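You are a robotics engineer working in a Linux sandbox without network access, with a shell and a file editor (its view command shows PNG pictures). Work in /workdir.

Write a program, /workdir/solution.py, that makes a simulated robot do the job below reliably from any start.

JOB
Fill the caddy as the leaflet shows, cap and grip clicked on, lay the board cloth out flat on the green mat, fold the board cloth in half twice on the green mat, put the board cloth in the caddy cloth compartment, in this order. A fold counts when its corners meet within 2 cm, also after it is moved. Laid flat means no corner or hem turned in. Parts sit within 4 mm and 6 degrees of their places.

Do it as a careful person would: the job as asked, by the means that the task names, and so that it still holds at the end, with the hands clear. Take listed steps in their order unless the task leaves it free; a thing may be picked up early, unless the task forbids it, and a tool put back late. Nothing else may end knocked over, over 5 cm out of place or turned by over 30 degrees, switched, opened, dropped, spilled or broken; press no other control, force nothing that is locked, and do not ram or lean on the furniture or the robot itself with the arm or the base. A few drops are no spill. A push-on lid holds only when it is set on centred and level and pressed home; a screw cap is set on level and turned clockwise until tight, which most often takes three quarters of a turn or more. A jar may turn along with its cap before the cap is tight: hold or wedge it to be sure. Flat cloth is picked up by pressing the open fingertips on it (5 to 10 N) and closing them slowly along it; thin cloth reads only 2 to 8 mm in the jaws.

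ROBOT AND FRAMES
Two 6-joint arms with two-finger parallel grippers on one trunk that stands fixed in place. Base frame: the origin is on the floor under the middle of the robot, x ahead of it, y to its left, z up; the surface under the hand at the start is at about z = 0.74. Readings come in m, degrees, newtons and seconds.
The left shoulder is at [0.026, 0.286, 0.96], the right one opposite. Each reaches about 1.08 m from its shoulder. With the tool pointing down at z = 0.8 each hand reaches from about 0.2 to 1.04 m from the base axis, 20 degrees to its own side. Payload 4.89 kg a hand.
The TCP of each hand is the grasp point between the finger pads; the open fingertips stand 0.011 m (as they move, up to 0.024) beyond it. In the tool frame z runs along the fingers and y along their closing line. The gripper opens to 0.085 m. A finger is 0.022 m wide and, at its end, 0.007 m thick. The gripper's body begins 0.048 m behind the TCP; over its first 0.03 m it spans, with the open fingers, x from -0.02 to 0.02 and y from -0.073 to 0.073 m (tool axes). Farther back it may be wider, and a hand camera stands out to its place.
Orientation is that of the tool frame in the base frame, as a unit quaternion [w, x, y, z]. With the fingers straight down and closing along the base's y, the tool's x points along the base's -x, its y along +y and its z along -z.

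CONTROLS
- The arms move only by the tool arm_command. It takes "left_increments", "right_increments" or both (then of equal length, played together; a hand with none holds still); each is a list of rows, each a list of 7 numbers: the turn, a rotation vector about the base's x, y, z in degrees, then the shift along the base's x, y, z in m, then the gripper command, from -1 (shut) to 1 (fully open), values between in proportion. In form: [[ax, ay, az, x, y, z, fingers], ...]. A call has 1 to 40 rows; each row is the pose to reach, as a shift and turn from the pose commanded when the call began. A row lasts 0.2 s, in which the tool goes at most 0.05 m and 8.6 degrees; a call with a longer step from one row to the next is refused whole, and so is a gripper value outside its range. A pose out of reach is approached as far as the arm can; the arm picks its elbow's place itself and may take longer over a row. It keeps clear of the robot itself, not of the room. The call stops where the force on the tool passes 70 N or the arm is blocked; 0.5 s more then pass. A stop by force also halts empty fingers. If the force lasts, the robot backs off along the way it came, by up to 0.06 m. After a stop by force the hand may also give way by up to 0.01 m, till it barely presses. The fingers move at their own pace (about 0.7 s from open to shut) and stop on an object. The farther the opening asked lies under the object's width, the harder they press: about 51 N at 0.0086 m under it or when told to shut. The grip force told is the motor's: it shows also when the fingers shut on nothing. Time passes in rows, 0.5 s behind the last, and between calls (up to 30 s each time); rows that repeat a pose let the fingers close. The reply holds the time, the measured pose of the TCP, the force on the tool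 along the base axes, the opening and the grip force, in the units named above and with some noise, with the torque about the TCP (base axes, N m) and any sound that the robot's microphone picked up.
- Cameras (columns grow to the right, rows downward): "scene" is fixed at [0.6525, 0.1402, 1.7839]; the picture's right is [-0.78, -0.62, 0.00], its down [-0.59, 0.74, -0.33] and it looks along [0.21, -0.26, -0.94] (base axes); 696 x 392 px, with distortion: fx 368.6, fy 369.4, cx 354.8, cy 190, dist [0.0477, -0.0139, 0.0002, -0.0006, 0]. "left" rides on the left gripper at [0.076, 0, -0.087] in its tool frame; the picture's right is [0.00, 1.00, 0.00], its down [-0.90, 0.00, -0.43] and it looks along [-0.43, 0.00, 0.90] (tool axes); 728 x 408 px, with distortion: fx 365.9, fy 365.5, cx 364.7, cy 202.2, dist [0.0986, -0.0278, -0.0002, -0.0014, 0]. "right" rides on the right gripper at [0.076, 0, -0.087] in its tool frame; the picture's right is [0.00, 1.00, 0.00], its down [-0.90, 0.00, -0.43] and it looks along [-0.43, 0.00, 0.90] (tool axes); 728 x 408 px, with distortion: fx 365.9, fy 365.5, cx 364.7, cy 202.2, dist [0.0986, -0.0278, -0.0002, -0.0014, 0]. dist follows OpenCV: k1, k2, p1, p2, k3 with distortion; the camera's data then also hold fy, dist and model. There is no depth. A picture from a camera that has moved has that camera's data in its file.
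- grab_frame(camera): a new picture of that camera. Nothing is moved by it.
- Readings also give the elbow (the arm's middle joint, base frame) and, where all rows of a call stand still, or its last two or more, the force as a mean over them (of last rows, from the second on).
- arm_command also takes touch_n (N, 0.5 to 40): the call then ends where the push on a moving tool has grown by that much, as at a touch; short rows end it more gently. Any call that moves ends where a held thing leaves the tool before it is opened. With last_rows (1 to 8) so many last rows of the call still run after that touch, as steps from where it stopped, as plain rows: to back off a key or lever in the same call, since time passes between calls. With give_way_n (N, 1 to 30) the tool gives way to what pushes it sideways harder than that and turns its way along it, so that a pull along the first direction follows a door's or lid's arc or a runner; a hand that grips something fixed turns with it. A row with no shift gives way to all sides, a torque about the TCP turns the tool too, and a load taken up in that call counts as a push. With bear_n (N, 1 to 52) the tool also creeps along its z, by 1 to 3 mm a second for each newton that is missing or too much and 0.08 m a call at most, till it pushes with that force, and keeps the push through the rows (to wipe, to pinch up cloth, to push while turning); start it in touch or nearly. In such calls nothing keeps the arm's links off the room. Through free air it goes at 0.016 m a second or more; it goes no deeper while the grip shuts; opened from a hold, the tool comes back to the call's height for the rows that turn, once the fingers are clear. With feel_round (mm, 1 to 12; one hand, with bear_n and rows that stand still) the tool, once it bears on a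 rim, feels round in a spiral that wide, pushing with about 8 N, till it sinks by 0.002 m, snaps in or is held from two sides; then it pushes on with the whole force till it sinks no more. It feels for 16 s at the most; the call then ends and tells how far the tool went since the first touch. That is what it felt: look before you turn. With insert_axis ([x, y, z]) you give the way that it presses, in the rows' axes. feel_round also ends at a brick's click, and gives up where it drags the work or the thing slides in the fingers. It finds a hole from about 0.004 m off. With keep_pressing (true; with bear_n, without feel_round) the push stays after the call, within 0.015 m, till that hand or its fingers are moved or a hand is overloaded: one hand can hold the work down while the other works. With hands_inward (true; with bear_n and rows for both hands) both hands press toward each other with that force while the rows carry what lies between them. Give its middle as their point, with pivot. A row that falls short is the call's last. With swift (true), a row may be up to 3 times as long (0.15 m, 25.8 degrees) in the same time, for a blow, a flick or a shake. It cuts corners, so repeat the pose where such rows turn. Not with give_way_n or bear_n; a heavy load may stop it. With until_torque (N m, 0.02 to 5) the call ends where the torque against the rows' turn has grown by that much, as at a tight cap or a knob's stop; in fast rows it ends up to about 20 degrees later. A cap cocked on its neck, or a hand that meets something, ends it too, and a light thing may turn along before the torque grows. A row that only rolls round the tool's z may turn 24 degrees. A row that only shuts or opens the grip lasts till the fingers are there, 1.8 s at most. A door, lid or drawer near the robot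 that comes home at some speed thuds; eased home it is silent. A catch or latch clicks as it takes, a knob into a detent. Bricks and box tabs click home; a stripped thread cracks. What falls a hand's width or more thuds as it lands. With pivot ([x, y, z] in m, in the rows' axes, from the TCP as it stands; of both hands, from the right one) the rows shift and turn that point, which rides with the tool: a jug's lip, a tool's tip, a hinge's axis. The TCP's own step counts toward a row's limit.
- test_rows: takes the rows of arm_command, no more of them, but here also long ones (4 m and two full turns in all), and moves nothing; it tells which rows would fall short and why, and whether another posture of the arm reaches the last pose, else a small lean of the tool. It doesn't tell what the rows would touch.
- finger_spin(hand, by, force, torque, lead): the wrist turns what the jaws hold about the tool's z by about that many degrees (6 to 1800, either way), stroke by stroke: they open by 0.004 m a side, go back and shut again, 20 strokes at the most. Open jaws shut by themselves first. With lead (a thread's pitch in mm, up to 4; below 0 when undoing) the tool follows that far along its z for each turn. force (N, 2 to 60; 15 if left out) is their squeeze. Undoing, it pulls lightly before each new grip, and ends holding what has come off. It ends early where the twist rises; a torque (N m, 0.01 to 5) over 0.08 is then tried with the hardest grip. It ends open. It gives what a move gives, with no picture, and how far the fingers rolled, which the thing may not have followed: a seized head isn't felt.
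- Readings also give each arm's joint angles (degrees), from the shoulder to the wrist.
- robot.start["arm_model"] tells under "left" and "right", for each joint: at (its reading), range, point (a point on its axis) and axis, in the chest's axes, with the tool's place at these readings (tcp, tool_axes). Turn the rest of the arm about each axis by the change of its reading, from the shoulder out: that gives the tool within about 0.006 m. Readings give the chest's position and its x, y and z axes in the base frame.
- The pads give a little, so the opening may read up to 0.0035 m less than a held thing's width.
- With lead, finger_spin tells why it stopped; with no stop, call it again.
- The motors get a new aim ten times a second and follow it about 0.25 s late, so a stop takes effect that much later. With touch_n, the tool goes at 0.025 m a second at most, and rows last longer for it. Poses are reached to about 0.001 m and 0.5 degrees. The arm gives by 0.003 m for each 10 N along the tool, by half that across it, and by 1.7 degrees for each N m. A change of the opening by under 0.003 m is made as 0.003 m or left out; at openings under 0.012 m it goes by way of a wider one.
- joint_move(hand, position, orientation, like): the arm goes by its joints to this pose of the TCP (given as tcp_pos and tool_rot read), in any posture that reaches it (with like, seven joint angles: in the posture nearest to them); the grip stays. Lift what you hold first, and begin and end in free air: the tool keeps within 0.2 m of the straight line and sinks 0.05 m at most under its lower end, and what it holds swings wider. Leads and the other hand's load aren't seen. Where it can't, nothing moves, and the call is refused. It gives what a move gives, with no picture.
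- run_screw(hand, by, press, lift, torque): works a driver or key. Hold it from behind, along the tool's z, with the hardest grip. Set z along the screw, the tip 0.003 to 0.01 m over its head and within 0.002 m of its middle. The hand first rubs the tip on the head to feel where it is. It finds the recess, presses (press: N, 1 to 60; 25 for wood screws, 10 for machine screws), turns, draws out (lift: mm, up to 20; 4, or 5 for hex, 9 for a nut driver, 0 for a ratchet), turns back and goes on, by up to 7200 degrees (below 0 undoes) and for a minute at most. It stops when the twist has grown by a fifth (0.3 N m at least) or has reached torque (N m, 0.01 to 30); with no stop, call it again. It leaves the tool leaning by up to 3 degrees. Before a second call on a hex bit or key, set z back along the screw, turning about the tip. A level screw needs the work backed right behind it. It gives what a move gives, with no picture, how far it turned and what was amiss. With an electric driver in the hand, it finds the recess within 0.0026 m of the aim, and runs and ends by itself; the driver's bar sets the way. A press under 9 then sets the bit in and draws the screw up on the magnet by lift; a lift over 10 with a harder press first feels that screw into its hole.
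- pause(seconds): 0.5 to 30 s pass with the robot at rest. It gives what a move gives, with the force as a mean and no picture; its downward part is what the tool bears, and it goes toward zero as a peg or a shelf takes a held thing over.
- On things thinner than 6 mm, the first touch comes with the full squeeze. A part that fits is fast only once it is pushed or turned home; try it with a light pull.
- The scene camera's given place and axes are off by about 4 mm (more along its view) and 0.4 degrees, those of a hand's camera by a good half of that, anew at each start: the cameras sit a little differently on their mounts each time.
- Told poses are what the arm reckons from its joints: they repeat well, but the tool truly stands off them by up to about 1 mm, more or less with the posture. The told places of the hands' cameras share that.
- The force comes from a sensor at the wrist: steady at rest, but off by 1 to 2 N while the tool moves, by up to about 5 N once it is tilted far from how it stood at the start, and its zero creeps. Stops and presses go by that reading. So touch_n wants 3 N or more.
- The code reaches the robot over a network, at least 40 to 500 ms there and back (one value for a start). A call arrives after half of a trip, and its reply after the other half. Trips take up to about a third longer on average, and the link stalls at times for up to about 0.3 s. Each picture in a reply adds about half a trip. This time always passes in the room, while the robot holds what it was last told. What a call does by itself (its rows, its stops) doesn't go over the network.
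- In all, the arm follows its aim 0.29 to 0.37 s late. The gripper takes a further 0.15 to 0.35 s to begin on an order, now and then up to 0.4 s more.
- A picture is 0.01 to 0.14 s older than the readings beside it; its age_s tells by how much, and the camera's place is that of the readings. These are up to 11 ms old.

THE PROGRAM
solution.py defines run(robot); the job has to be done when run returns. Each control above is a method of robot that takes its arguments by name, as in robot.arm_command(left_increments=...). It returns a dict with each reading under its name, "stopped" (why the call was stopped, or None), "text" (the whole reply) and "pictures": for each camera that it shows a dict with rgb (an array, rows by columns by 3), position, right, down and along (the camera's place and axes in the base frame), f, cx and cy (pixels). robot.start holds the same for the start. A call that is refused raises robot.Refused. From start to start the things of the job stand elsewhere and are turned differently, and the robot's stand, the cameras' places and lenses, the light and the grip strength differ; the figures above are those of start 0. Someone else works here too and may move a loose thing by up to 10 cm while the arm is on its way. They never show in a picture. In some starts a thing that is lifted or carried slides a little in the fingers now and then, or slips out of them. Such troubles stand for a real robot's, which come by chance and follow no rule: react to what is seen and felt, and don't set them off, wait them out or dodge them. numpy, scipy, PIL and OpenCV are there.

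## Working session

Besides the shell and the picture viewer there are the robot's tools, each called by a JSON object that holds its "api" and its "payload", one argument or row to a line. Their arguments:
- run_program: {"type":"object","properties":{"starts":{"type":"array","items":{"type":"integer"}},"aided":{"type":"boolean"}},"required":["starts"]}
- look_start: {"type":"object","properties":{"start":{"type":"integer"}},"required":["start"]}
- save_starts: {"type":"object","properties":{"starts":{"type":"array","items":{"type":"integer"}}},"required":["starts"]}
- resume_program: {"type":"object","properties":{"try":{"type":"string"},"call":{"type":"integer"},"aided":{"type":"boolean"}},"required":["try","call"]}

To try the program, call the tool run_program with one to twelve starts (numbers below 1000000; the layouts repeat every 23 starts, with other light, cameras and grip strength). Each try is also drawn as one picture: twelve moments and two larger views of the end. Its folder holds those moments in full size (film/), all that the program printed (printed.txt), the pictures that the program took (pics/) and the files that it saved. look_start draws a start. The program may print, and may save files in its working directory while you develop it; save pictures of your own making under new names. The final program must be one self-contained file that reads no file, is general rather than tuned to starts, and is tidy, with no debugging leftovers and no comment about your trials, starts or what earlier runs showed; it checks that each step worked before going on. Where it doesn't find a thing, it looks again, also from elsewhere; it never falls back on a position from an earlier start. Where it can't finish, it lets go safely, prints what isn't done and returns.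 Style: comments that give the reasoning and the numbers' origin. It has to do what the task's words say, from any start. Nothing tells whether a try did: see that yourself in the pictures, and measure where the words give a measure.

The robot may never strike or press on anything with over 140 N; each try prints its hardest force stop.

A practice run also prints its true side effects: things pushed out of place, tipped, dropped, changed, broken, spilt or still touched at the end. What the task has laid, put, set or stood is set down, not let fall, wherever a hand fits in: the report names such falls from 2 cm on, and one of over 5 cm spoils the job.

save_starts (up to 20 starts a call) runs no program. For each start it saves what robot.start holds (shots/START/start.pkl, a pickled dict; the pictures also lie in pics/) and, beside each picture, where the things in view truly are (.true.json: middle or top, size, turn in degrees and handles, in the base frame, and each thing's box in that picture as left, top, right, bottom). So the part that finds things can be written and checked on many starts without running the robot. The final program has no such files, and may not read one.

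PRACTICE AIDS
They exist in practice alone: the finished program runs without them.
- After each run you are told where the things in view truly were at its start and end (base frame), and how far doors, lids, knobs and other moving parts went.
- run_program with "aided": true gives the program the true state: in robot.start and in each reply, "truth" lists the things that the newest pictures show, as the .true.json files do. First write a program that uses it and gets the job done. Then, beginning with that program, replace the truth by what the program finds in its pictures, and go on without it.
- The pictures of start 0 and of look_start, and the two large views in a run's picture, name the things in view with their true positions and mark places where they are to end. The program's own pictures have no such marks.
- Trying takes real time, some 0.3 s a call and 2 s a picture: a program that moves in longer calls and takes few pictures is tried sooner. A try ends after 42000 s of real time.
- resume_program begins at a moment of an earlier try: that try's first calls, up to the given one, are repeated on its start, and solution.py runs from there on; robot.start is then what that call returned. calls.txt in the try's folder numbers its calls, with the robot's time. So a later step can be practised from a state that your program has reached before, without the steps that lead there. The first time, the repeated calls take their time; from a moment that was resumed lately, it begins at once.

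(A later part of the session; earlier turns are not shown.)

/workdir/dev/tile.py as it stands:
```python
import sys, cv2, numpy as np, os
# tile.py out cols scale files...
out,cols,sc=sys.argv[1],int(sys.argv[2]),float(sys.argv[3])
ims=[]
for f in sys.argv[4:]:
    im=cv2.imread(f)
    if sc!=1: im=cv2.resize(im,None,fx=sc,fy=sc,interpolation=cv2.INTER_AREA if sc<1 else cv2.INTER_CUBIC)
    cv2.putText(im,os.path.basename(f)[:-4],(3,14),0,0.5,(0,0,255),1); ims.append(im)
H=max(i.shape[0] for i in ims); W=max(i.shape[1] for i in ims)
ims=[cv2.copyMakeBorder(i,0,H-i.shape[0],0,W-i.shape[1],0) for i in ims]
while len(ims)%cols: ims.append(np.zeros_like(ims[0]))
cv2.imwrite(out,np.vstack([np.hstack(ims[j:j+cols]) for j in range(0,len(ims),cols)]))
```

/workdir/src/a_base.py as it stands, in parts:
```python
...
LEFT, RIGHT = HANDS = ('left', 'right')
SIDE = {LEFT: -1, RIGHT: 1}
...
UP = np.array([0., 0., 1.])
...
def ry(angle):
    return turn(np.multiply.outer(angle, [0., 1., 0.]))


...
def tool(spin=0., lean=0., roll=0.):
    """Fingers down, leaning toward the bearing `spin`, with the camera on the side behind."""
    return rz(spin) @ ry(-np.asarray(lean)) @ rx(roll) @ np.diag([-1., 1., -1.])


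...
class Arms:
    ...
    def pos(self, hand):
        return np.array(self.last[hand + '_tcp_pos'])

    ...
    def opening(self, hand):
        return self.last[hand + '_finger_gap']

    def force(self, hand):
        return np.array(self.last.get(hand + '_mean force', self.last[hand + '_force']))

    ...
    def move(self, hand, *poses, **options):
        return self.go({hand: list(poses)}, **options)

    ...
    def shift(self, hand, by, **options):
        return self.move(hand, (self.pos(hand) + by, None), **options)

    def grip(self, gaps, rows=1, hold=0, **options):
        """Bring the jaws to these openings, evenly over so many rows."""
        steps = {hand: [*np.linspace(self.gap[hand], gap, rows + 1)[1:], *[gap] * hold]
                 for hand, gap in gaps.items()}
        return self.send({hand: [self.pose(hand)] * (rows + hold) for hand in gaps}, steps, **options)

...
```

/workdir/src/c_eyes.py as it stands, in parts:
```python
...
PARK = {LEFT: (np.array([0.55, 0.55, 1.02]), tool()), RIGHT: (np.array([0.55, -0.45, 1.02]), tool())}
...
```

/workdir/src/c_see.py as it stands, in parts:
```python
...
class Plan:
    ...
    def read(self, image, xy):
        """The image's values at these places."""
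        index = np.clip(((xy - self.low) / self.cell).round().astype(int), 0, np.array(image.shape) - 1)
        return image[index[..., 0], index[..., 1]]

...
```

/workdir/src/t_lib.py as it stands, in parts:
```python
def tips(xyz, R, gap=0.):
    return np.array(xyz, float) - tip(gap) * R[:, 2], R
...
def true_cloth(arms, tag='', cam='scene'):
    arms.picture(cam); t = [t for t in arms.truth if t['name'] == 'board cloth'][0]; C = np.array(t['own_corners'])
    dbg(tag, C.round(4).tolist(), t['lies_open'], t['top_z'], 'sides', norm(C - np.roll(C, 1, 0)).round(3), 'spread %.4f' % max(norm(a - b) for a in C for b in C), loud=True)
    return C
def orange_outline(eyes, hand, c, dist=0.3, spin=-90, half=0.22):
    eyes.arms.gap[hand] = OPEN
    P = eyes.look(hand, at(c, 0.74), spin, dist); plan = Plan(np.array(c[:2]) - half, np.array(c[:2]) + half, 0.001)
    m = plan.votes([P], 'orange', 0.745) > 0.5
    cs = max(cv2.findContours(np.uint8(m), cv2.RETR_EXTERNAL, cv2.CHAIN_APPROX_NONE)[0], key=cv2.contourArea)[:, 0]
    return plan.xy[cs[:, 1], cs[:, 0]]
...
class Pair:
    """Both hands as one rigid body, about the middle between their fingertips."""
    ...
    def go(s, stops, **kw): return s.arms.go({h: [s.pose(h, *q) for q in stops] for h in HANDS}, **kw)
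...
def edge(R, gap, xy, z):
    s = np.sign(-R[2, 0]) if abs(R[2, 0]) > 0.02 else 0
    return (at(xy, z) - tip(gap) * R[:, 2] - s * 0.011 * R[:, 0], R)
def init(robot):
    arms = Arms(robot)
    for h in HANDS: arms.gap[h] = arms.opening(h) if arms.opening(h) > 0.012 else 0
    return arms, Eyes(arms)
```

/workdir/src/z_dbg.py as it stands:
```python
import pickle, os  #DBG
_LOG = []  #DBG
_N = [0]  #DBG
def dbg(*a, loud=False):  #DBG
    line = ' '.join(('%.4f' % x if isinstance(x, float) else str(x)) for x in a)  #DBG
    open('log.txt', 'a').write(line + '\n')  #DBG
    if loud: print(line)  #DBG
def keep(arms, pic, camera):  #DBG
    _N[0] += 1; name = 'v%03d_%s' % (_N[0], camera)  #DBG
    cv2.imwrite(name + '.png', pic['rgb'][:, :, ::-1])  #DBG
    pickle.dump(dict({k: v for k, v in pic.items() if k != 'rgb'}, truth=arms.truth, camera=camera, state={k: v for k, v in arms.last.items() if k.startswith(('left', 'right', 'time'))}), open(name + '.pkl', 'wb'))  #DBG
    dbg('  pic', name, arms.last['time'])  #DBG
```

View /workdir/dev/a.png

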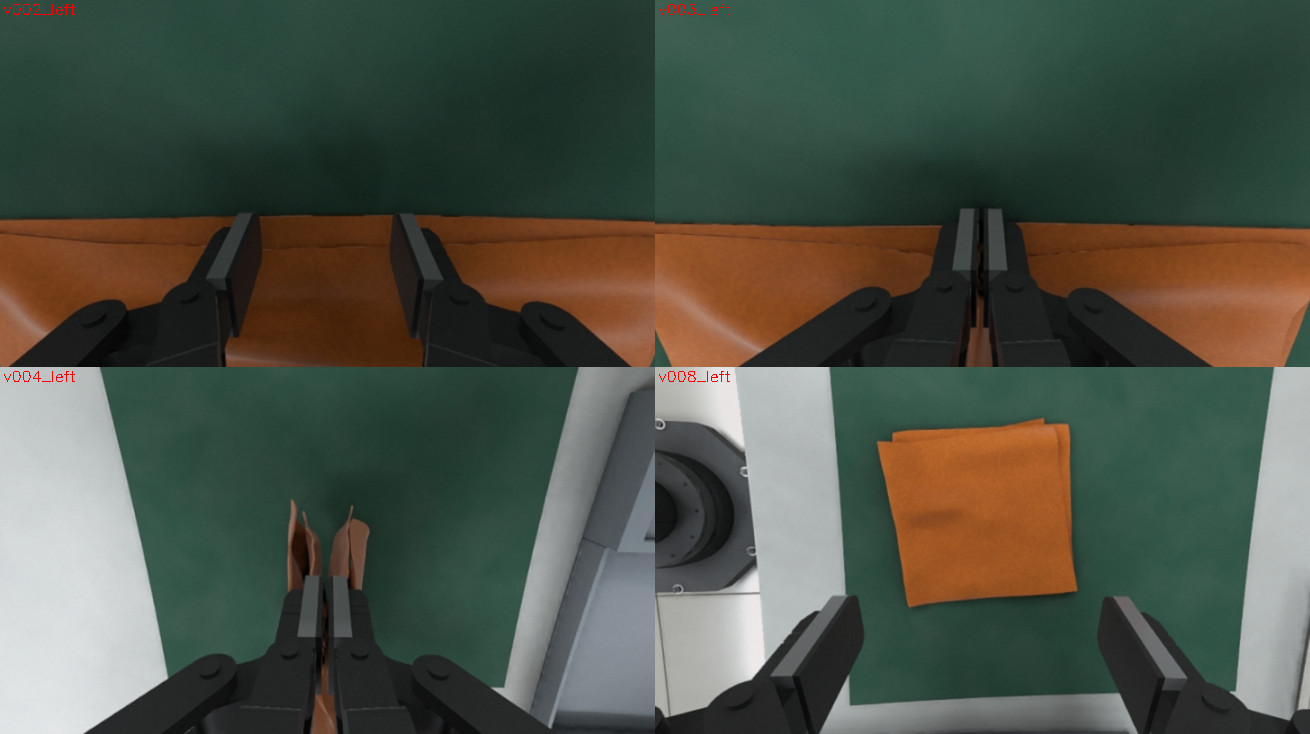

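```bash
cd /workdir && python3 -c "
import cv2,numpy as np
a=cv2.imread('runs/050_start9/v002_left.png')[215:300,0:728]; b=cv2.imread('runs/034_start9/v_01_regrip.png')[180:400,230:500]; c=cv2.imread('runs/050_start9/v004_left.png')[130:260,290:440]
f=lambda i,s: cv2.resize(cv2.convertScaleAbs(i,alpha=1.5),None,fx=s,fy=s,interpolation=cv2.INTER_CUBIC)
a=f(a,2); b=f(b,3); c=f(c,4); H=max(b.shape[0],c.shape[0]); o=np.zeros((a.shape[0]+H,a.shape[1],3),np.uint8); o[:a.shape[0]]=a; o[a.shape[0]:a.shape[0]+b.shape[0],:b.shape[1]]=b; o[a.shape[0]:a.shape[0]+c.shape[0],b.shape[1]:b.shape[1]+c.shape[1]]=c; cv2.imwrite('dev/a.png',o)"
```

```text
(no output)
```

View /workdir/dev/a.png

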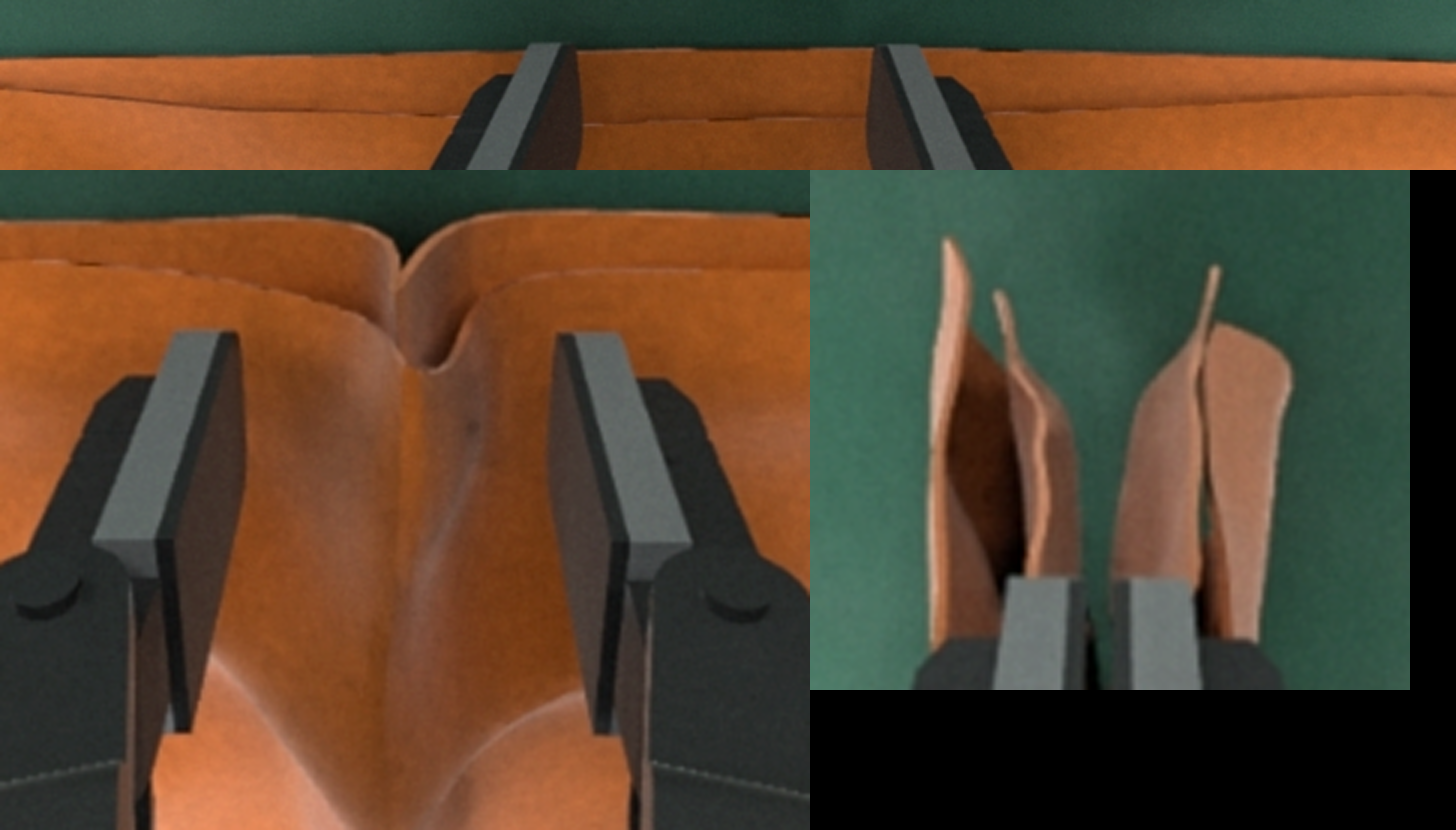

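```bash
cd /workdir && grep -n grab runs/050_start9/calls.txt | tail -9 | tr '\n' ' '; cat > src/t_f.py <<'EOF'
def run(robot):
    arms, eyes = init(robot); L, Rr = HANDS
    P = Pair(arms); m = P.m; y = m[1]; T0 = {h: P.T[h].copy() for h in HANDS}; R0 = dict(P.R)
    P.go([(m[0], y, 0.90)], step=0.02, hold=2); true_cloth(arms, 'hang')
    for a in (6, 12, 18, 24):
        P.R = {Rr: ry(a) @ R0[Rr], L: ry(a * 0.6) @ R0[L]}
        P.go([(m[0], y, 0.90)], step=0.02, hold=3); true_cloth(arms, 'rot %d' % a, L)
    for a in (12,):
        P.R = {Rr: ry(a) @ R0[Rr], L: ry(a * 0.6) @ R0[L]}
        P.go([(m[0], y, 0.90)], step=0.02, hold=3); true_cloth(arms, 'rot %d' % a, L)
    P.go([(m[0] + (0.88 - m[0]) * t, y, 0.90, 15 * t, 90 * t) for t in np.linspace(0, 1, 7)[1:]], hold=2); true_cloth(arms, 'turned')
    P.go([(x, y, z, t, 90) for x, z, t in [(0.90, 0.875, 20), (0.885, 0.865, 20), (0.84, 0.856, 20), (0.79, 0.82, 30), (0.745, 0.777, 40), (0.715, 0.76, 45)]], step=0.015, hold=1); true_cloth(arms, 'down')
    arms.grip({h: 0.025 for h in HANDS}, rows=2)
    arms.go({h: [(arms.pos(h) - 0.04 * (ry(-45) @ -UP), None), (arms.pos(h) + [-0.03, 0, 0.12], None)] for h in HANDS}); C = true_cloth(arms, 'fold2')
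    arms.move(RIGHT, PARK[RIGHT]); O = orange_outline(eyes, LEFT, [0.77, y], 0.3); print(O.min(0), O.max(0))
EOF
dev/build.sh a_base.py z_dbg.py b_things.py c_see.py c_eyes.py t_lib.py t_f.py
```

```text
74:74 212.7 s grab_frame 80:80 228.5 s grab_frame 87:87 251.0 s grab_frame 92:92 262.9 s grab_frame 94:94 266.8 s grab_frame 96:96 273.8 s grab_frame 98:98 280.4 s grab_frame 101:101 285.1 s grab_frame 104:104 294.5 s grab_frame 983 ../solution.py
```

{"api": "resume_program", "payload": {
  "try": "050_start9",
  "call": 92,
  "aided": true
}}

```text
start 9: the program ran to its end; ended at 307 s after 22 calls; force stops 0; side effects: none; picture: runs/051_start9/film.png
truly, at the start (base frame, m): kit caddy middle [0.881, -0.304, 0.758], turned -89.0 degrees; kit pen middle [0.945, -0.528, 0.812], turned -90.0 degrees; kit pen middle [0.945, -0.436, 0.812], turned -90.0 degrees; kit pen middle [0.945, -0.574, 0.812], turned -90.0 degrees; kit pen middle [0.945, -0.482, 0.812], turned -90.0 degrees; cleaner bottle middle [0.956, -0.623, 0.798], turned 35.0 degrees; eraser pad middle [0.653, -0.49, 0.751], turned -156.0 degrees; spray cap middle [1.027, -0.49, 0.755], turned 69.0 degrees; eraser grip middle [0.789, -0.506, 0.751], turned -138.0 degrees; board cloth middle [0.882, 0.263, 0.758], its own corners [[0.772, 0.229, 0.742], [0.879, 0.228, 0.741], [0.927, 0.386, 0.745], [0.921, 0.161, 0.743]], 30% lying open; green mat top [0.835, 0.008, 0.742], turned -90.0 degrees; caddy cloth compartment top [0.829, -0.305, 0.744], turned -89.0 degrees
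truly, at the end (base frame, m): kit caddy middle [0.757, -0.299, 0.758], turned -92.0 degrees; kit pen middle [0.945, -0.528, 0.812], turned -90.0 degrees; kit pen middle [0.945, -0.436, 0.812], turned -90.0 degrees; kit pen middle [0.945, -0.574, 0.812], turned -90.0 degrees; kit pen middle [0.945, -0.482, 0.812], turned -90.0 degrees; cleaner bottle middle [0.956, -0.623, 0.798], turned 35.0 degrees; eraser pad middle [0.653, -0.49, 0.751], turned -156.0 degrees; spray cap middle [1.027, -0.49, 0.755], turned 69.0 degrees; eraser grip middle [0.789, -0.506, 0.751], turned -138.0 degrees; board cloth middle [0.772, 0.012, 0.748], its own corners [[0.847, 0.082, 0.759], [0.844, 0.077, 0.751], [0.824, 0.088, 0.755], [0.832, 0.081, 0.761]], 27% lying open; green mat top [0.835, 0.008, 0.742], turned -90.0 degrees; caddy cloth compartment top [0.705, -0.298, 0.744], turned -92.0 degrees
hang [[0.835, -0.003, 0.761], [0.831, 0.029, 0.762], [0.846, 0.033, 0.781], [0.829, -0.002, 0.78]] 0.0800 0.9220 sides [0.02  0.032 0.025 0.039] spread 0.0426
rot 6 [[0.835, -0.001, 0.766], [0.832, 0.03, 0.767], [0.847, 0.031, 0.786], [0.831, -0.001, 0.786]] 0.0800 0.9280 sides [0.02  0.031 0.024 0.036] spread 0.0396
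rot 12 [[0.834, -0.004, 0.767], [0.831, 0.034, 0.769], [0.847, 0.039, 0.788], [0.833, -0.003, 0.789]] 0.0800 0.9300 sides [0.022 0.038 0.025 0.044] spread 0.0496
rot 18 [[0.831, -0.004, 0.768], [0.83, 0.035, 0.77], [0.846, 0.04, 0.789], [0.835, -0.001, 0.79]] 0.0800 0.9310 sides [0.023 0.039 0.025 0.042] spread 0.0510
rot 24 [[0.829, -0.004, 0.767], [0.828, 0.037, 0.769], [0.844, 0.041, 0.788], [0.833, -0.001, 0.79]] 0.0800 0.9300 sides [0.024 0.041 0.025 0.043] spread 0.0519
rot 12 [[0.831, -0.004, 0.767], [0.83, 0.033, 0.769], [0.846, 0.035, 0.788], [0.835, -0.002, 0.789]] 0.0800 0.9300 sides [0.022 0.037 0.025 0.039] spread 0.0468
turned [[0.898, 0.082, 0.767], [0.867, 0.077, 0.767], [0.862, 0.09, 0.782], [0.898, 0.078, 0.786]] 0.0800 0.9270 sides [0.019 0.031 0.02  0.038] spread 0.0398
down [[0.847, 0.082, 0.76], [0.843, 0.077, 0.752], [0.824, 0.088, 0.755], [0.832, 0.081, 0.761]] 0.2600 0.7790 sides [0.015 0.01  0.022 0.012] spread 0.0243
fold2 [[0.847, 0.082, 0.759], [0.844, 0.077, 0.751], [0.824, 0.088, 0.755], [0.832, 0.081, 0.761]] 0.2700 0.7680 sides [0.015 0.01  0.023 0.012] spread 0.0241
[ 0.683  -0.0638] [0.852  0.0932]
```

```bash
cd /workdir && cat > src/t_f.py <<'EOF'
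def run(robot):
    arms, eyes = init(robot); L, Rr = HANDS
    C = true_cloth(arms, 'start'); y = C[:, 1].mean(); xb = C[:2, 0].mean(); xt = C[2:, 0].mean(); xc = 0.686
    G = {L: 0.04, Rr: 0.036}; RL, RR = tool(180, -3), tool(0, 25); arms.gap.update(G)
    arms.move(L, ([0.8, 0.1, 0.9], tool(-120, 0)), ([0.83, 0.02, 0.85], RL))
    arms.go({L: [edge(RL, G[L], [xt - 0.014, y], 0.79), edge(RL, G[L], [xt - 0.014, y], 0.753)], Rr: [([0.6, -0.2, 0.9], RR), edge(RR, G[Rr], [xb - 0.2, y], 0.78)]})
    arms.move(L, edge(RL, G[L], [xt - 0.014, y], 0.735), touch_n=3)
    arms.shift(L, [xb - 0.021 - xt, 0, 0], step=0.003, hold=1, bear_n=5, insert_axis=[0, 0, -1])
    arms.move(L, (arms.pos(L) + [0, 0, 0.012], None), edge(RL, G[L], [xb - 0.008, y], 0.755), hold=1); true_cloth(arms, 'back', L)
    arms.move(L, edge(RL, G[L], [xb - 0.008, y], 0.735), touch_n=4)
    arms.grip({L: 0}, rows=5, hold=2, bear_n=8, insert_axis=[0, 0, -1]); true_cloth(arms, 'left', L)
    arms.move(Rr, edge(RR, G[Rr], [xc + 0.004, y], 0.76)); arms.move(Rr, edge(RR, G[Rr], [xc + 0.004, y], 0.735), touch_n=4)
    arms.grip({Rr: 0}, rows=5, hold=2, bear_n=8, insert_axis=[0, 0, -1]); print([arms.opening(h) for h in HANDS])
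    true_cloth(arms, 'pinched', L); P = Pair(arms); m = P.m; print(m, P.T)
    P.go([(m[0], y, 0.90)], step=0.02, hold=2); true_cloth(arms, 'hang', L)
    P.go([(m[0] + (0.88 - m[0]) * t, y, 0.90, 15 * t, 90 * t) for t in np.linspace(0, 1, 7)[1:]], hold=2); true_cloth(arms, 'turned')
    P.go([(x, y, z, t, 90) for x, z, t in [(0.90, 0.875, 20), (0.885, 0.865, 20), (0.84, 0.856, 20), (0.79, 0.82, 30), (0.745, 0.777, 40), (0.715, 0.76, 45)]], step=0.015, hold=1); true_cloth(arms, 'down')
    arms.grip({h: 0.025 for h in HANDS}, rows=2)
    arms.go({h: [(arms.pos(h) - 0.04 * (ry(-45) @ -UP), None), (arms.pos(h) + [-0.03, 0, 0.12], None)] for h in HANDS}); C = true_cloth(arms, 'fold2')
    arms.move(RIGHT, PARK[RIGHT]); O = orange_outline(eyes, LEFT, [0.77, y], 0.3); print(O.min(0), O.max(0))
EOF
dev/build.sh a_base.py z_dbg.py b_things.py c_see.py c_eyes.py t_lib.py t_f.py
```

```text
988 ../solution.py
```

{"api": "resume_program", "payload": {
  "try": "033_start9",
  "call": 79,
  "aided": true
}}

```text
start 9: the program ran to its end; ended at 299 s after 27 calls; force stops 0; side effects: none; picture: runs/052_start9/film.png
truly, at the start (base frame, m): kit caddy middle [0.881, -0.304, 0.758], turned -89.0 degrees; kit pen middle [0.945, -0.528, 0.812], turned -90.0 degrees; kit pen middle [0.945, -0.436, 0.812], turned -90.0 degrees; kit pen middle [0.945, -0.574, 0.812], turned -90.0 degrees; kit pen middle [0.945, -0.482, 0.812], turned -90.0 degrees; cleaner bottle middle [0.956, -0.623, 0.798], turned 35.0 degrees; eraser pad middle [0.653, -0.49, 0.751], turned -156.0 degrees; spray cap middle [1.027, -0.49, 0.755], turned 69.0 degrees; eraser grip middle [0.789, -0.506, 0.751], turned -138.0 degrees; board cloth middle [0.882, 0.263, 0.758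], its own corners [[0.772, 0.229, 0.742], [0.879, 0.228, 0.741], [0.927, 0.386, 0.745], [0.921, 0.161, 0.743]], 30% lying open; green mat top [0.835, 0.008, 0.742], turned -90.0 degrees; caddy cloth compartment top [0.829, -0.305, 0.744], turned -89.0 degrees
truly, at the end (base frame, m): kit caddy middle [0.757, -0.299, 0.758], turned -92.0 degrees; kit pen middle [0.945, -0.528, 0.812], turned -90.0 degrees; kit pen middle [0.945, -0.436, 0.812], turned -90.0 degrees; kit pen middle [0.945, -0.574, 0.812], turned -90.0 degrees; kit pen middle [0.945, -0.482, 0.812], turned -90.0 degrees; cleaner bottle middle [0.956, -0.623, 0.798], turned 35.0 degrees; eraser pad middle [0.653, -0.49, 0.751], turned -156.0 degrees; spray cap middle [1.027, -0.49, 0.755], turned 69.0 degrees; eraser grip middle [0.789, -0.506, 0.751], turned -138.0 degrees; board cloth middle [0.776, 0.009, 0.746], its own corners [[0.849, 0.084, 0.743], [0.848, 0.076, 0.744], [0.844, 0.078, 0.743], [0.842, 0.076, 0.748]], 27% lying open; green mat top [0.835, 0.008, 0.742], turned -90.0 degrees; caddy cloth compartment top [0.705, -0.298, 0.744], turned -92.0 degrees
start [[0.835, -0.137, 0.743], [0.833, 0.161, 0.743], [0.831, 0.167, 0.747], [0.831, -0.13, 0.745]] 0.5200 0.7510 sides [0.008 0.298 0.007 0.297] spread 0.3041
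back [[0.835, -0.137, 0.743], [0.833, 0.161, 0.744], [0.831, 0.162, 0.746], [0.829, -0.125, 0.745]] 0.5200 0.7580 sides [0.014 0.298 0.003 0.287] spread 0.2990
left [[0.85, -0.118, 0.743], [0.845, 0.143, 0.744], [0.843, 0.15, 0.748], [0.842, -0.108, 0.745]] 0.5000 0.7690 sides [0.013 0.261 0.008 0.258] spread 0.2681
[0.002, 0.0028]
pinched [[0.838, -0.118, 0.743], [0.838, 0.145, 0.744], [0.833, 0.152, 0.748], [0.832, -0.107, 0.745]] 0.4700 0.7760 sides [0.013 0.263 0.009 0.259] spread 0.2701
[0.7689 0.0155 0.7451] {'left': array([ 0.069 , -0.0005, -0.002 ]), 'right': array([-0.069 ,  0.0005,  0.002 ])}
hang [[0.84, 0.0, 0.764], [0.835, 0.03, 0.765], [0.838, 0.033, 0.768], [0.829, 0.001, 0.777]] 0.0900 0.9160 sides [0.017 0.03  0.005 0.034] spread 0.0344
turned [[0.894, 0.084, 0.767], [0.873, 0.076, 0.764], [0.869, 0.075, 0.765], [0.895, 0.07, 0.778]] 0.0800 0.9150 sides [0.018 0.023 0.004 0.029] spread 0.0295
down [[0.849, 0.084, 0.743], [0.848, 0.076, 0.744], [0.844, 0.078, 0.743], [0.841, 0.076, 0.748]] 0.2600 0.7770 sides [0.012 0.008 0.005 0.006] spread 0.0124
fold2 [[0.849, 0.084, 0.743], [0.848, 0.076, 0.744], [0.844, 0.078, 0.743], [0.842, 0.076, 0.748]] 0.2700 0.7570 sides [0.012 0.008 0.005 0.006] spread 0.0117
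[ 0.694  -0.0667] [0.85   0.0883]
```

```bash
cd /workdir && tail -1 runs/052_start9/calls.txt; cat > src/t_f.py <<'EOF'
def spine(O):
    y = (O[:, 1].max() + O[:, 1].min()) / 2
    return O[abs(O[:, 1] - y) < 0.02, 0].min(), y
def run(robot):
    arms, eyes = init(robot); L, Rr = HANDS
    O = orange_outline(eyes, LEFT, [0.77, 0.01], 0.3); x, y = spine(O); print(x, y)
    G = 0.03; R = tool(0, 10); arms.gap[L] = G
    arms.move(L, edge(R, G, [x + 0.004, y], 0.85), edge(R, G, [x + 0.004, y], 0.765)); arms.move(L, edge(R, G, [x + 0.004, y], 0.735), touch_n=4)
    arms.grip({L: 0}, rows=5, hold=2, bear_n=8, insert_axis=[0, 0, -1]); print(arms.opening(L)); true_cloth(arms, 'dart', L)
    p = arms.pos(L); arms.move(L, (p + [0, 0, 0.006], R), (p + [0.556 - x, 0, 0.004], R), step=0.012, hold=1); true_cloth(arms, 'pulled')
    arms.grip({L: 0.04}, rows=3); arms.shift(L, [0, 0, 0.1])
    O = orange_outline(eyes, LEFT, [0.64, 0.01], 0.3); x, y = spine(O); print(x, y, O.min(0), O.max(0)); true_cloth(arms, 'edge')
    pose = lambda h, x, y, z, T, g=0.: tips([x, y - SIDE[h] * 0.059, z], ry(-T) @ tool(SIDE[h] * 90, 11), g)
    y -= 0.003; arms.gap.update({L: 0.05, Rr: 0.05})
    arms.go({h: [pose(h, 0.56, y - SIDE[h] * 0.05, 0.9, 40), pose(h, 0.53, y, 0.80, 65), pose(h, 0.53, y, 0.745, 65), pose(h, 0.580, y, 0.743, 65)] for h in HANDS}, step=0.025, hold=1)
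    true_cloth(arms, 'around', L)
    arms.grip({h: 0 for h in HANDS}, rows=5, hold=2); print([(arms.opening(h), arms.force(h)) for h in HANDS]); true_cloth(arms, 'faces', L)
    arms.go({h: [pose(h, 0.59, y, 0.78, 55), pose(h, 0.63, y, 0.85, 30), pose(h, 0.68, y, 0.92, 15)] for h in HANDS}, step=0.02, hold=2); true_cloth(arms, 'hang')
    cx, cy = 0.705, -0.298
    arms.go({h: pose(h, cx + 0.07, cy, 0.92, 15) for h in HANDS}, step=0.03, hold=2, ease=True)
    arms.go({h: [pose(h, cx + x, cy, z, t) for x, z, t in [(0.07, 0.87, 15), (0.04, 0.85, 15), (0.005, 0.82, 20), (-0.03, 0.78, 28), (-0.045, 0.76, 30)]] for h in HANDS}, step=0.015, hold=1); true_cloth(arms, 'down', L)
    arms.grip({h: 0.022 for h in HANDS}, rows=2)
    arms.go({h: [(arms.pos(h) + [-0.022, 0, 0.034], None), (arms.pos(h) + [-0.04, 0, 0.12], None)] for h in HANDS}, step=0.02); arms.move(L, PARK[L])
    O = orange_outline(eyes, Rr, [cx, cy], 0.3, 90); true_cloth(arms, 'stowed')
EOF
dev/build.sh a_base.py z_dbg.py b_things.py c_see.py c_eyes.py t_lib.py t_f.py
```

```text
106 299.1 s grab_frame
992 ../solution.py
```

{"api": "resume_program", "payload": {
  "try": "052_start9",
  "call": 106,
  "aided": true
}}

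```text
start 9: the program crashed; ended at 370 s after 27 calls; force stops 0; side effects: none; picture: runs/053_start9/film.png
truly, at the start (base frame, m): kit caddy middle [0.881, -0.304, 0.758], turned -89.0 degrees; kit pen middle [0.945, -0.528, 0.812], turned -90.0 degrees; kit pen middle [0.945, -0.436, 0.812], turned -90.0 degrees; kit pen middle [0.945, -0.574, 0.812], turned -90.0 degrees; kit pen middle [0.945, -0.482, 0.812], turned -90.0 degrees; cleaner bottle middle [0.956, -0.623, 0.798], turned 35.0 degrees; eraser pad middle [0.653, -0.49, 0.751], turned -156.0 degrees; spray cap middle [1.027, -0.49, 0.755], turned 69.0 degrees; eraser grip middle [0.789, -0.506, 0.751], turned -138.0 degrees; board cloth middle [0.882, 0.263, 0.758], its own corners [[0.772, 0.229, 0.742], [0.879, 0.228, 0.741], [0.927, 0.386, 0.745], [0.921, 0.161, 0.743]], 30% lying open; green mat top [0.835, 0.008, 0.742], turned -90.0 degrees; caddy cloth compartment top [0.829, -0.305, 0.744], turned -89.0 degrees
truly, at the end (base frame, m): kit caddy middle [0.757, -0.299, 0.758], turned -92.0 degrees; kit pen middle [0.945, -0.528, 0.812], turned -90.0 degrees; kit pen middle [0.945, -0.436, 0.812], turned -90.0 degrees; kit pen middle [0.945, -0.574, 0.812], turned -90.0 degrees; kit pen middle [0.945, -0.482, 0.812], turned -90.0 degrees; cleaner bottle middle [0.956, -0.623, 0.798], turned 35.0 degrees; eraser pad middle [0.653, -0.49, 0.751], turned -156.0 degrees; spray cap middle [1.027, -0.49, 0.755], turned 69.0 degrees; eraser grip middle [0.789, -0.506, 0.751], turned -138.0 degrees; board cloth middle [0.775, 0.009, 0.746], its own corners [[0.847, 0.084, 0.744], [0.847, 0.077, 0.744], [0.842, 0.078, 0.743], [0.837, 0.077, 0.748]], 27% lying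 open; green mat top [0.835, 0.008, 0.742], turned -90.0 degrees; caddy cloth compartment top [0.705, -0.298, 0.744], turned -92.0 degrees
0.6950000000000002 0.011000000000000204
0.0
dart [[0.846, 0.084, 0.744], [0.846, 0.077, 0.744], [0.842, 0.078, 0.743], [0.837, 0.077, 0.748]] 0.2700 0.7580 sides [0.012 0.007 0.004 0.007] spread 0.0121
pulled [[0.847, 0.084, 0.744], [0.847, 0.077, 0.744], [0.842, 0.078, 0.743], [0.837, 0.077, 0.748]] 0.2700 0.7570 sides [0.013 0.007 0.005 0.007] spread 0.0128
0.6950000000000003 0.010000000000000203 [ 0.692 -0.067] [0.85  0.087]
edge [[0.847, 0.084, 0.744], [0.847, 0.077, 0.744], [0.842, 0.078, 0.743], [0.837, 0.077, 0.748]] 0.2700 0.7570 sides [0.013 0.007 0.005 0.007] spread 0.0128
around [[0.847, 0.084, 0.744], [0.847, 0.077, 0.744], [0.842, 0.078, 0.743], [0.837, 0.077, 0.748]] 0.2700 0.7570 sides [0.013 0.007 0.005 0.007] spread 0.0128
[(0.0, array([-0.14,  3.79,  2.73])), (0.0, array([-5.43, -3.57,  2.22]))]
faces [[0.847, 0.084, 0.744], [0.847, 0.077, 0.744], [0.842, 0.078, 0.743], [0.837, 0.077, 0.748]] 0.2700 0.7570 sides [0.013 0.007 0.005 0.007] spread 0.0128
hang [[0.847, 0.084, 0.744], [0.847, 0.077, 0.744], [0.842, 0.078, 0.743], [0.837, 0.077, 0.748]] 0.2700 0.7570 sides [0.013 0.007 0.005 0.007] spread 0.0128
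down [[0.847, 0.084, 0.744], [0.847, 0.077, 0.744], [0.842, 0.078, 0.743], [0.837, 0.077, 0.748]] 0.2700 0.7570 sides [0.013 0.007 0.005 0.007] spread 0.0128
Traceback (most recent call last):
  File "solution.py", line 990, in run
    O = orange_outline(eyes, Rr, [cx, cy], 0.3, 90); true_cloth(arms, 'stowed')
  File "solution.py", line 938, in orange_outline
    cs = max(cv2.findContours(np.uint8(m), cv2.RETR_EXTERNAL, cv2.CHAIN_APPROX_NONE)[0], key=cv2.contourArea)[:, 0]
         ~~~^^^^^^^^^^^^^^^^^^^^^^^^^^^^^^^^^^^^^^^^^^^^^^^^^^^^^^^^^^^^^^^^^^^^^^^^^^^^^^^^^^^^^^^^^^^^^^^^^
ValueError: max() iterable argument is empty
```

```bash
cd /workdir && python3 dev/tile.py dev/a.png 2 0.9 runs/053_start9/v001_left.png runs/053_start9/v002_left.png runs/053_start9/v004_left.png runs/052_start9/v004_left.png
```

```text
(no output)
```

View /workdir/dev/a.png

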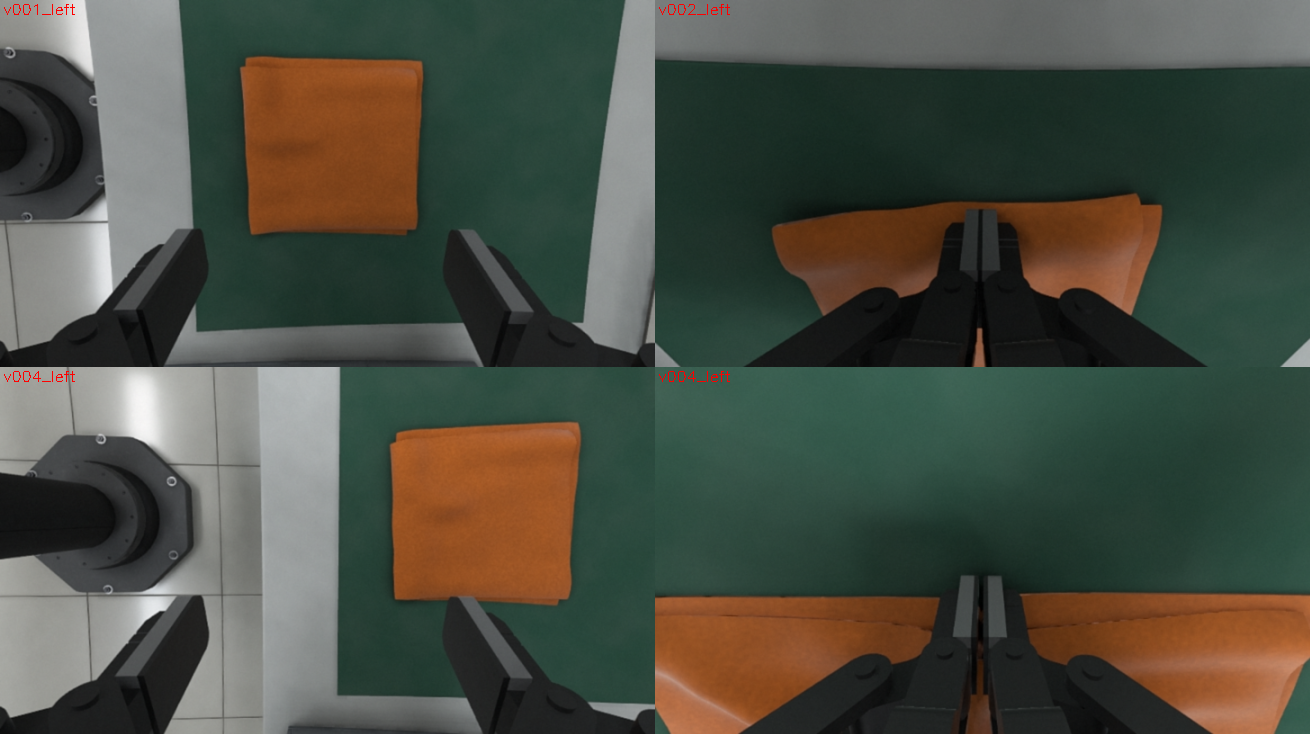

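```bash
cd /workdir && python3 - <<'EOF'
s=open('src/t_f.py').read()
a=s.index("    G = 0.03;"); b=s.index("    p = arms.pos(L); arms.move(L, (p + [0, 0, 0.006]")
s=s[:a]+'''    for G, F, dx, lean in ((0.055, 8, 0.004, 10), (0.055, 20, 0.004, 10), (0.08, 10, 0.004, 10), (0.08, 25, 0.004, 10), (0.06, 10, 0.004, 0), (0.06, 10, 0.012, 10)):
        R = tool(0, lean); arms.gap[L] = G; q = [x + dx + (0.011 if lean == 0 else 0), y]
        arms.move(L, edge(R, G, q, 0.80), edge(R, G, q, 0.765)); arms.move(L, edge(R, G, q, 0.735), touch_n=4)
        arms.grip({L: 0}, rows=int(G / 0.007), hold=2, bear_n=F, insert_axis=[0, 0, -1]); print(G, F, arms.opening(L)); true_cloth(arms, 'dart', L)
        if arms.opening(L) > 0.001: break
        arms.shift(L, [0, 0, 0.04])
    else: return
'''+s[b:]
open('src/t_f.py','w').write(s)
EOF
dev/build.sh a_base.py z_dbg.py b_things.py c_see.py c_eyes.py t_lib.py t_f.py
```

```text
996 ../solution.py
```

{"api": "resume_program", "payload": {
  "try": "052_start9",
  "call": 106,
  "aided": true
}}

```text
start 9: the program ran to its end; ended at 389 s after 28 calls; force stops 0; side effects: none; picture: runs/054_start9/film.png
truly, at the start (base frame, m): kit caddy middle [0.881, -0.304, 0.758], turned -89.0 degrees; kit pen middle [0.945, -0.528, 0.812], turned -90.0 degrees; kit pen middle [0.945, -0.436, 0.812], turned -90.0 degrees; kit pen middle [0.945, -0.574, 0.812], turned -90.0 degrees; kit pen middle [0.945, -0.482, 0.812], turned -90.0 degrees; cleaner bottle middle [0.956, -0.623, 0.798], turned 35.0 degrees; eraser pad middle [0.653, -0.49, 0.751], turned -156.0 degrees; spray cap middle [1.027, -0.49, 0.755], turned 69.0 degrees; eraser grip middle [0.789, -0.506, 0.751], turned -138.0 degrees; board cloth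 middle [0.882, 0.263, 0.758], its own corners [[0.772, 0.229, 0.742], [0.879, 0.228, 0.741], [0.927, 0.386, 0.745], [0.921, 0.161, 0.743]], 30% lying open; green mat top [0.835, 0.008, 0.742], turned -90.0 degrees; caddy cloth compartment top [0.829, -0.305, 0.744], turned -89.0 degrees
truly, at the end (base frame, m): kit caddy middle [0.757, -0.299, 0.758], turned -92.0 degrees; kit pen middle [0.945, -0.528, 0.812], turned -90.0 degrees; kit pen middle [0.945, -0.436, 0.812], turned -90.0 degrees; kit pen middle [0.945, -0.574, 0.812], turned -90.0 degrees; kit pen middle [0.945, -0.482, 0.812], turned -90.0 degrees; cleaner bottle middle [0.956, -0.623, 0.798], turned 35.0 degrees; eraser pad middle [0.653, -0.49, 0.751], turned -156.0 degrees; spray cap middle [1.027, -0.49, 0.755], turned 69.0 degrees; eraser grip middle [0.789, -0.506, 0.751], turned -138.0 degrees; board cloth middle [0.703, -0.3, 0.748], its own corners [[0.77, -0.219, 0.745], [0.77, -0.228, 0.745], [0.754, -0.225, 0.745], [0.766, -0.239, 0.75]], 27% lying open; green mat top [0.835, 0.008, 0.742], turned -90.0 degrees; caddy cloth compartment top [0.705, -0.298, 0.744], turned -92.0 degrees
0.6950000000000002 0.011500000000000205
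0.055 8 0.0028
dart [[0.847, 0.083, 0.745], [0.848, 0.076, 0.743], [0.844, 0.078, 0.743], [0.794, 0.08, 0.748]] 0.2300 0.7830 sides [0.053 0.007 0.004 0.05 ] spread 0.0544
pulled [[0.695, 0.1, 0.745], [0.696, 0.093, 0.744], [0.69, 0.091, 0.743], [0.64, 0.093, 0.746]] 0.2400 0.7820 sides [0.055 0.007 0.006 0.05 ] spread 0.0560
0.5490000000000002 0.024500000000000216 [ 0.549 -0.055] [0.705 0.104]
edge [[0.696, 0.1, 0.745], [0.697, 0.094, 0.743], [0.69, 0.091, 0.743], [0.644, 0.1, 0.743]] 0.2700 0.7650 sides [0.052 0.006 0.008 0.047] spread 0.0533
around [[0.696, 0.1, 0.745], [0.697, 0.094, 0.743], [0.69, 0.091, 0.743], [0.644, 0.1, 0.743]] 0.2700 0.7650 sides [0.052 0.006 0.008 0.047] spread 0.0533
[(0.0028, array([-0.13,  4.03,  3.03])), (0.004, array([-4.77, -3.47,  2.57]))]
faces [[0.691, 0.101, 0.746], [0.696, 0.094, 0.743], [0.689, 0.092, 0.743], [0.645, 0.101, 0.745]] 0.2700 0.7670 sides [0.046 0.009 0.007 0.045] spread 0.0515
hang [[0.694, 0.102, 0.808], [0.685, 0.093, 0.805], [0.684, 0.094, 0.81], [0.696, 0.072, 0.816]] 0.0700 0.9530 sides [0.031 0.013 0.005 0.026] spread 0.0311
down [[0.769, -0.219, 0.746], [0.769, -0.227, 0.745], [0.754, -0.225, 0.745], [0.767, -0.243, 0.749]] 0.2400 0.7890 sides [0.024 0.008 0.015 0.023] spread 0.0243
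stowed [[0.77, -0.219, 0.745], [0.77, -0.228, 0.745], [0.754, -0.225, 0.745], [0.766, -0.239, 0.75]] 0.2700 0.7640 sides [0.021 0.009 0.016 0.019] spread 0.0210
```

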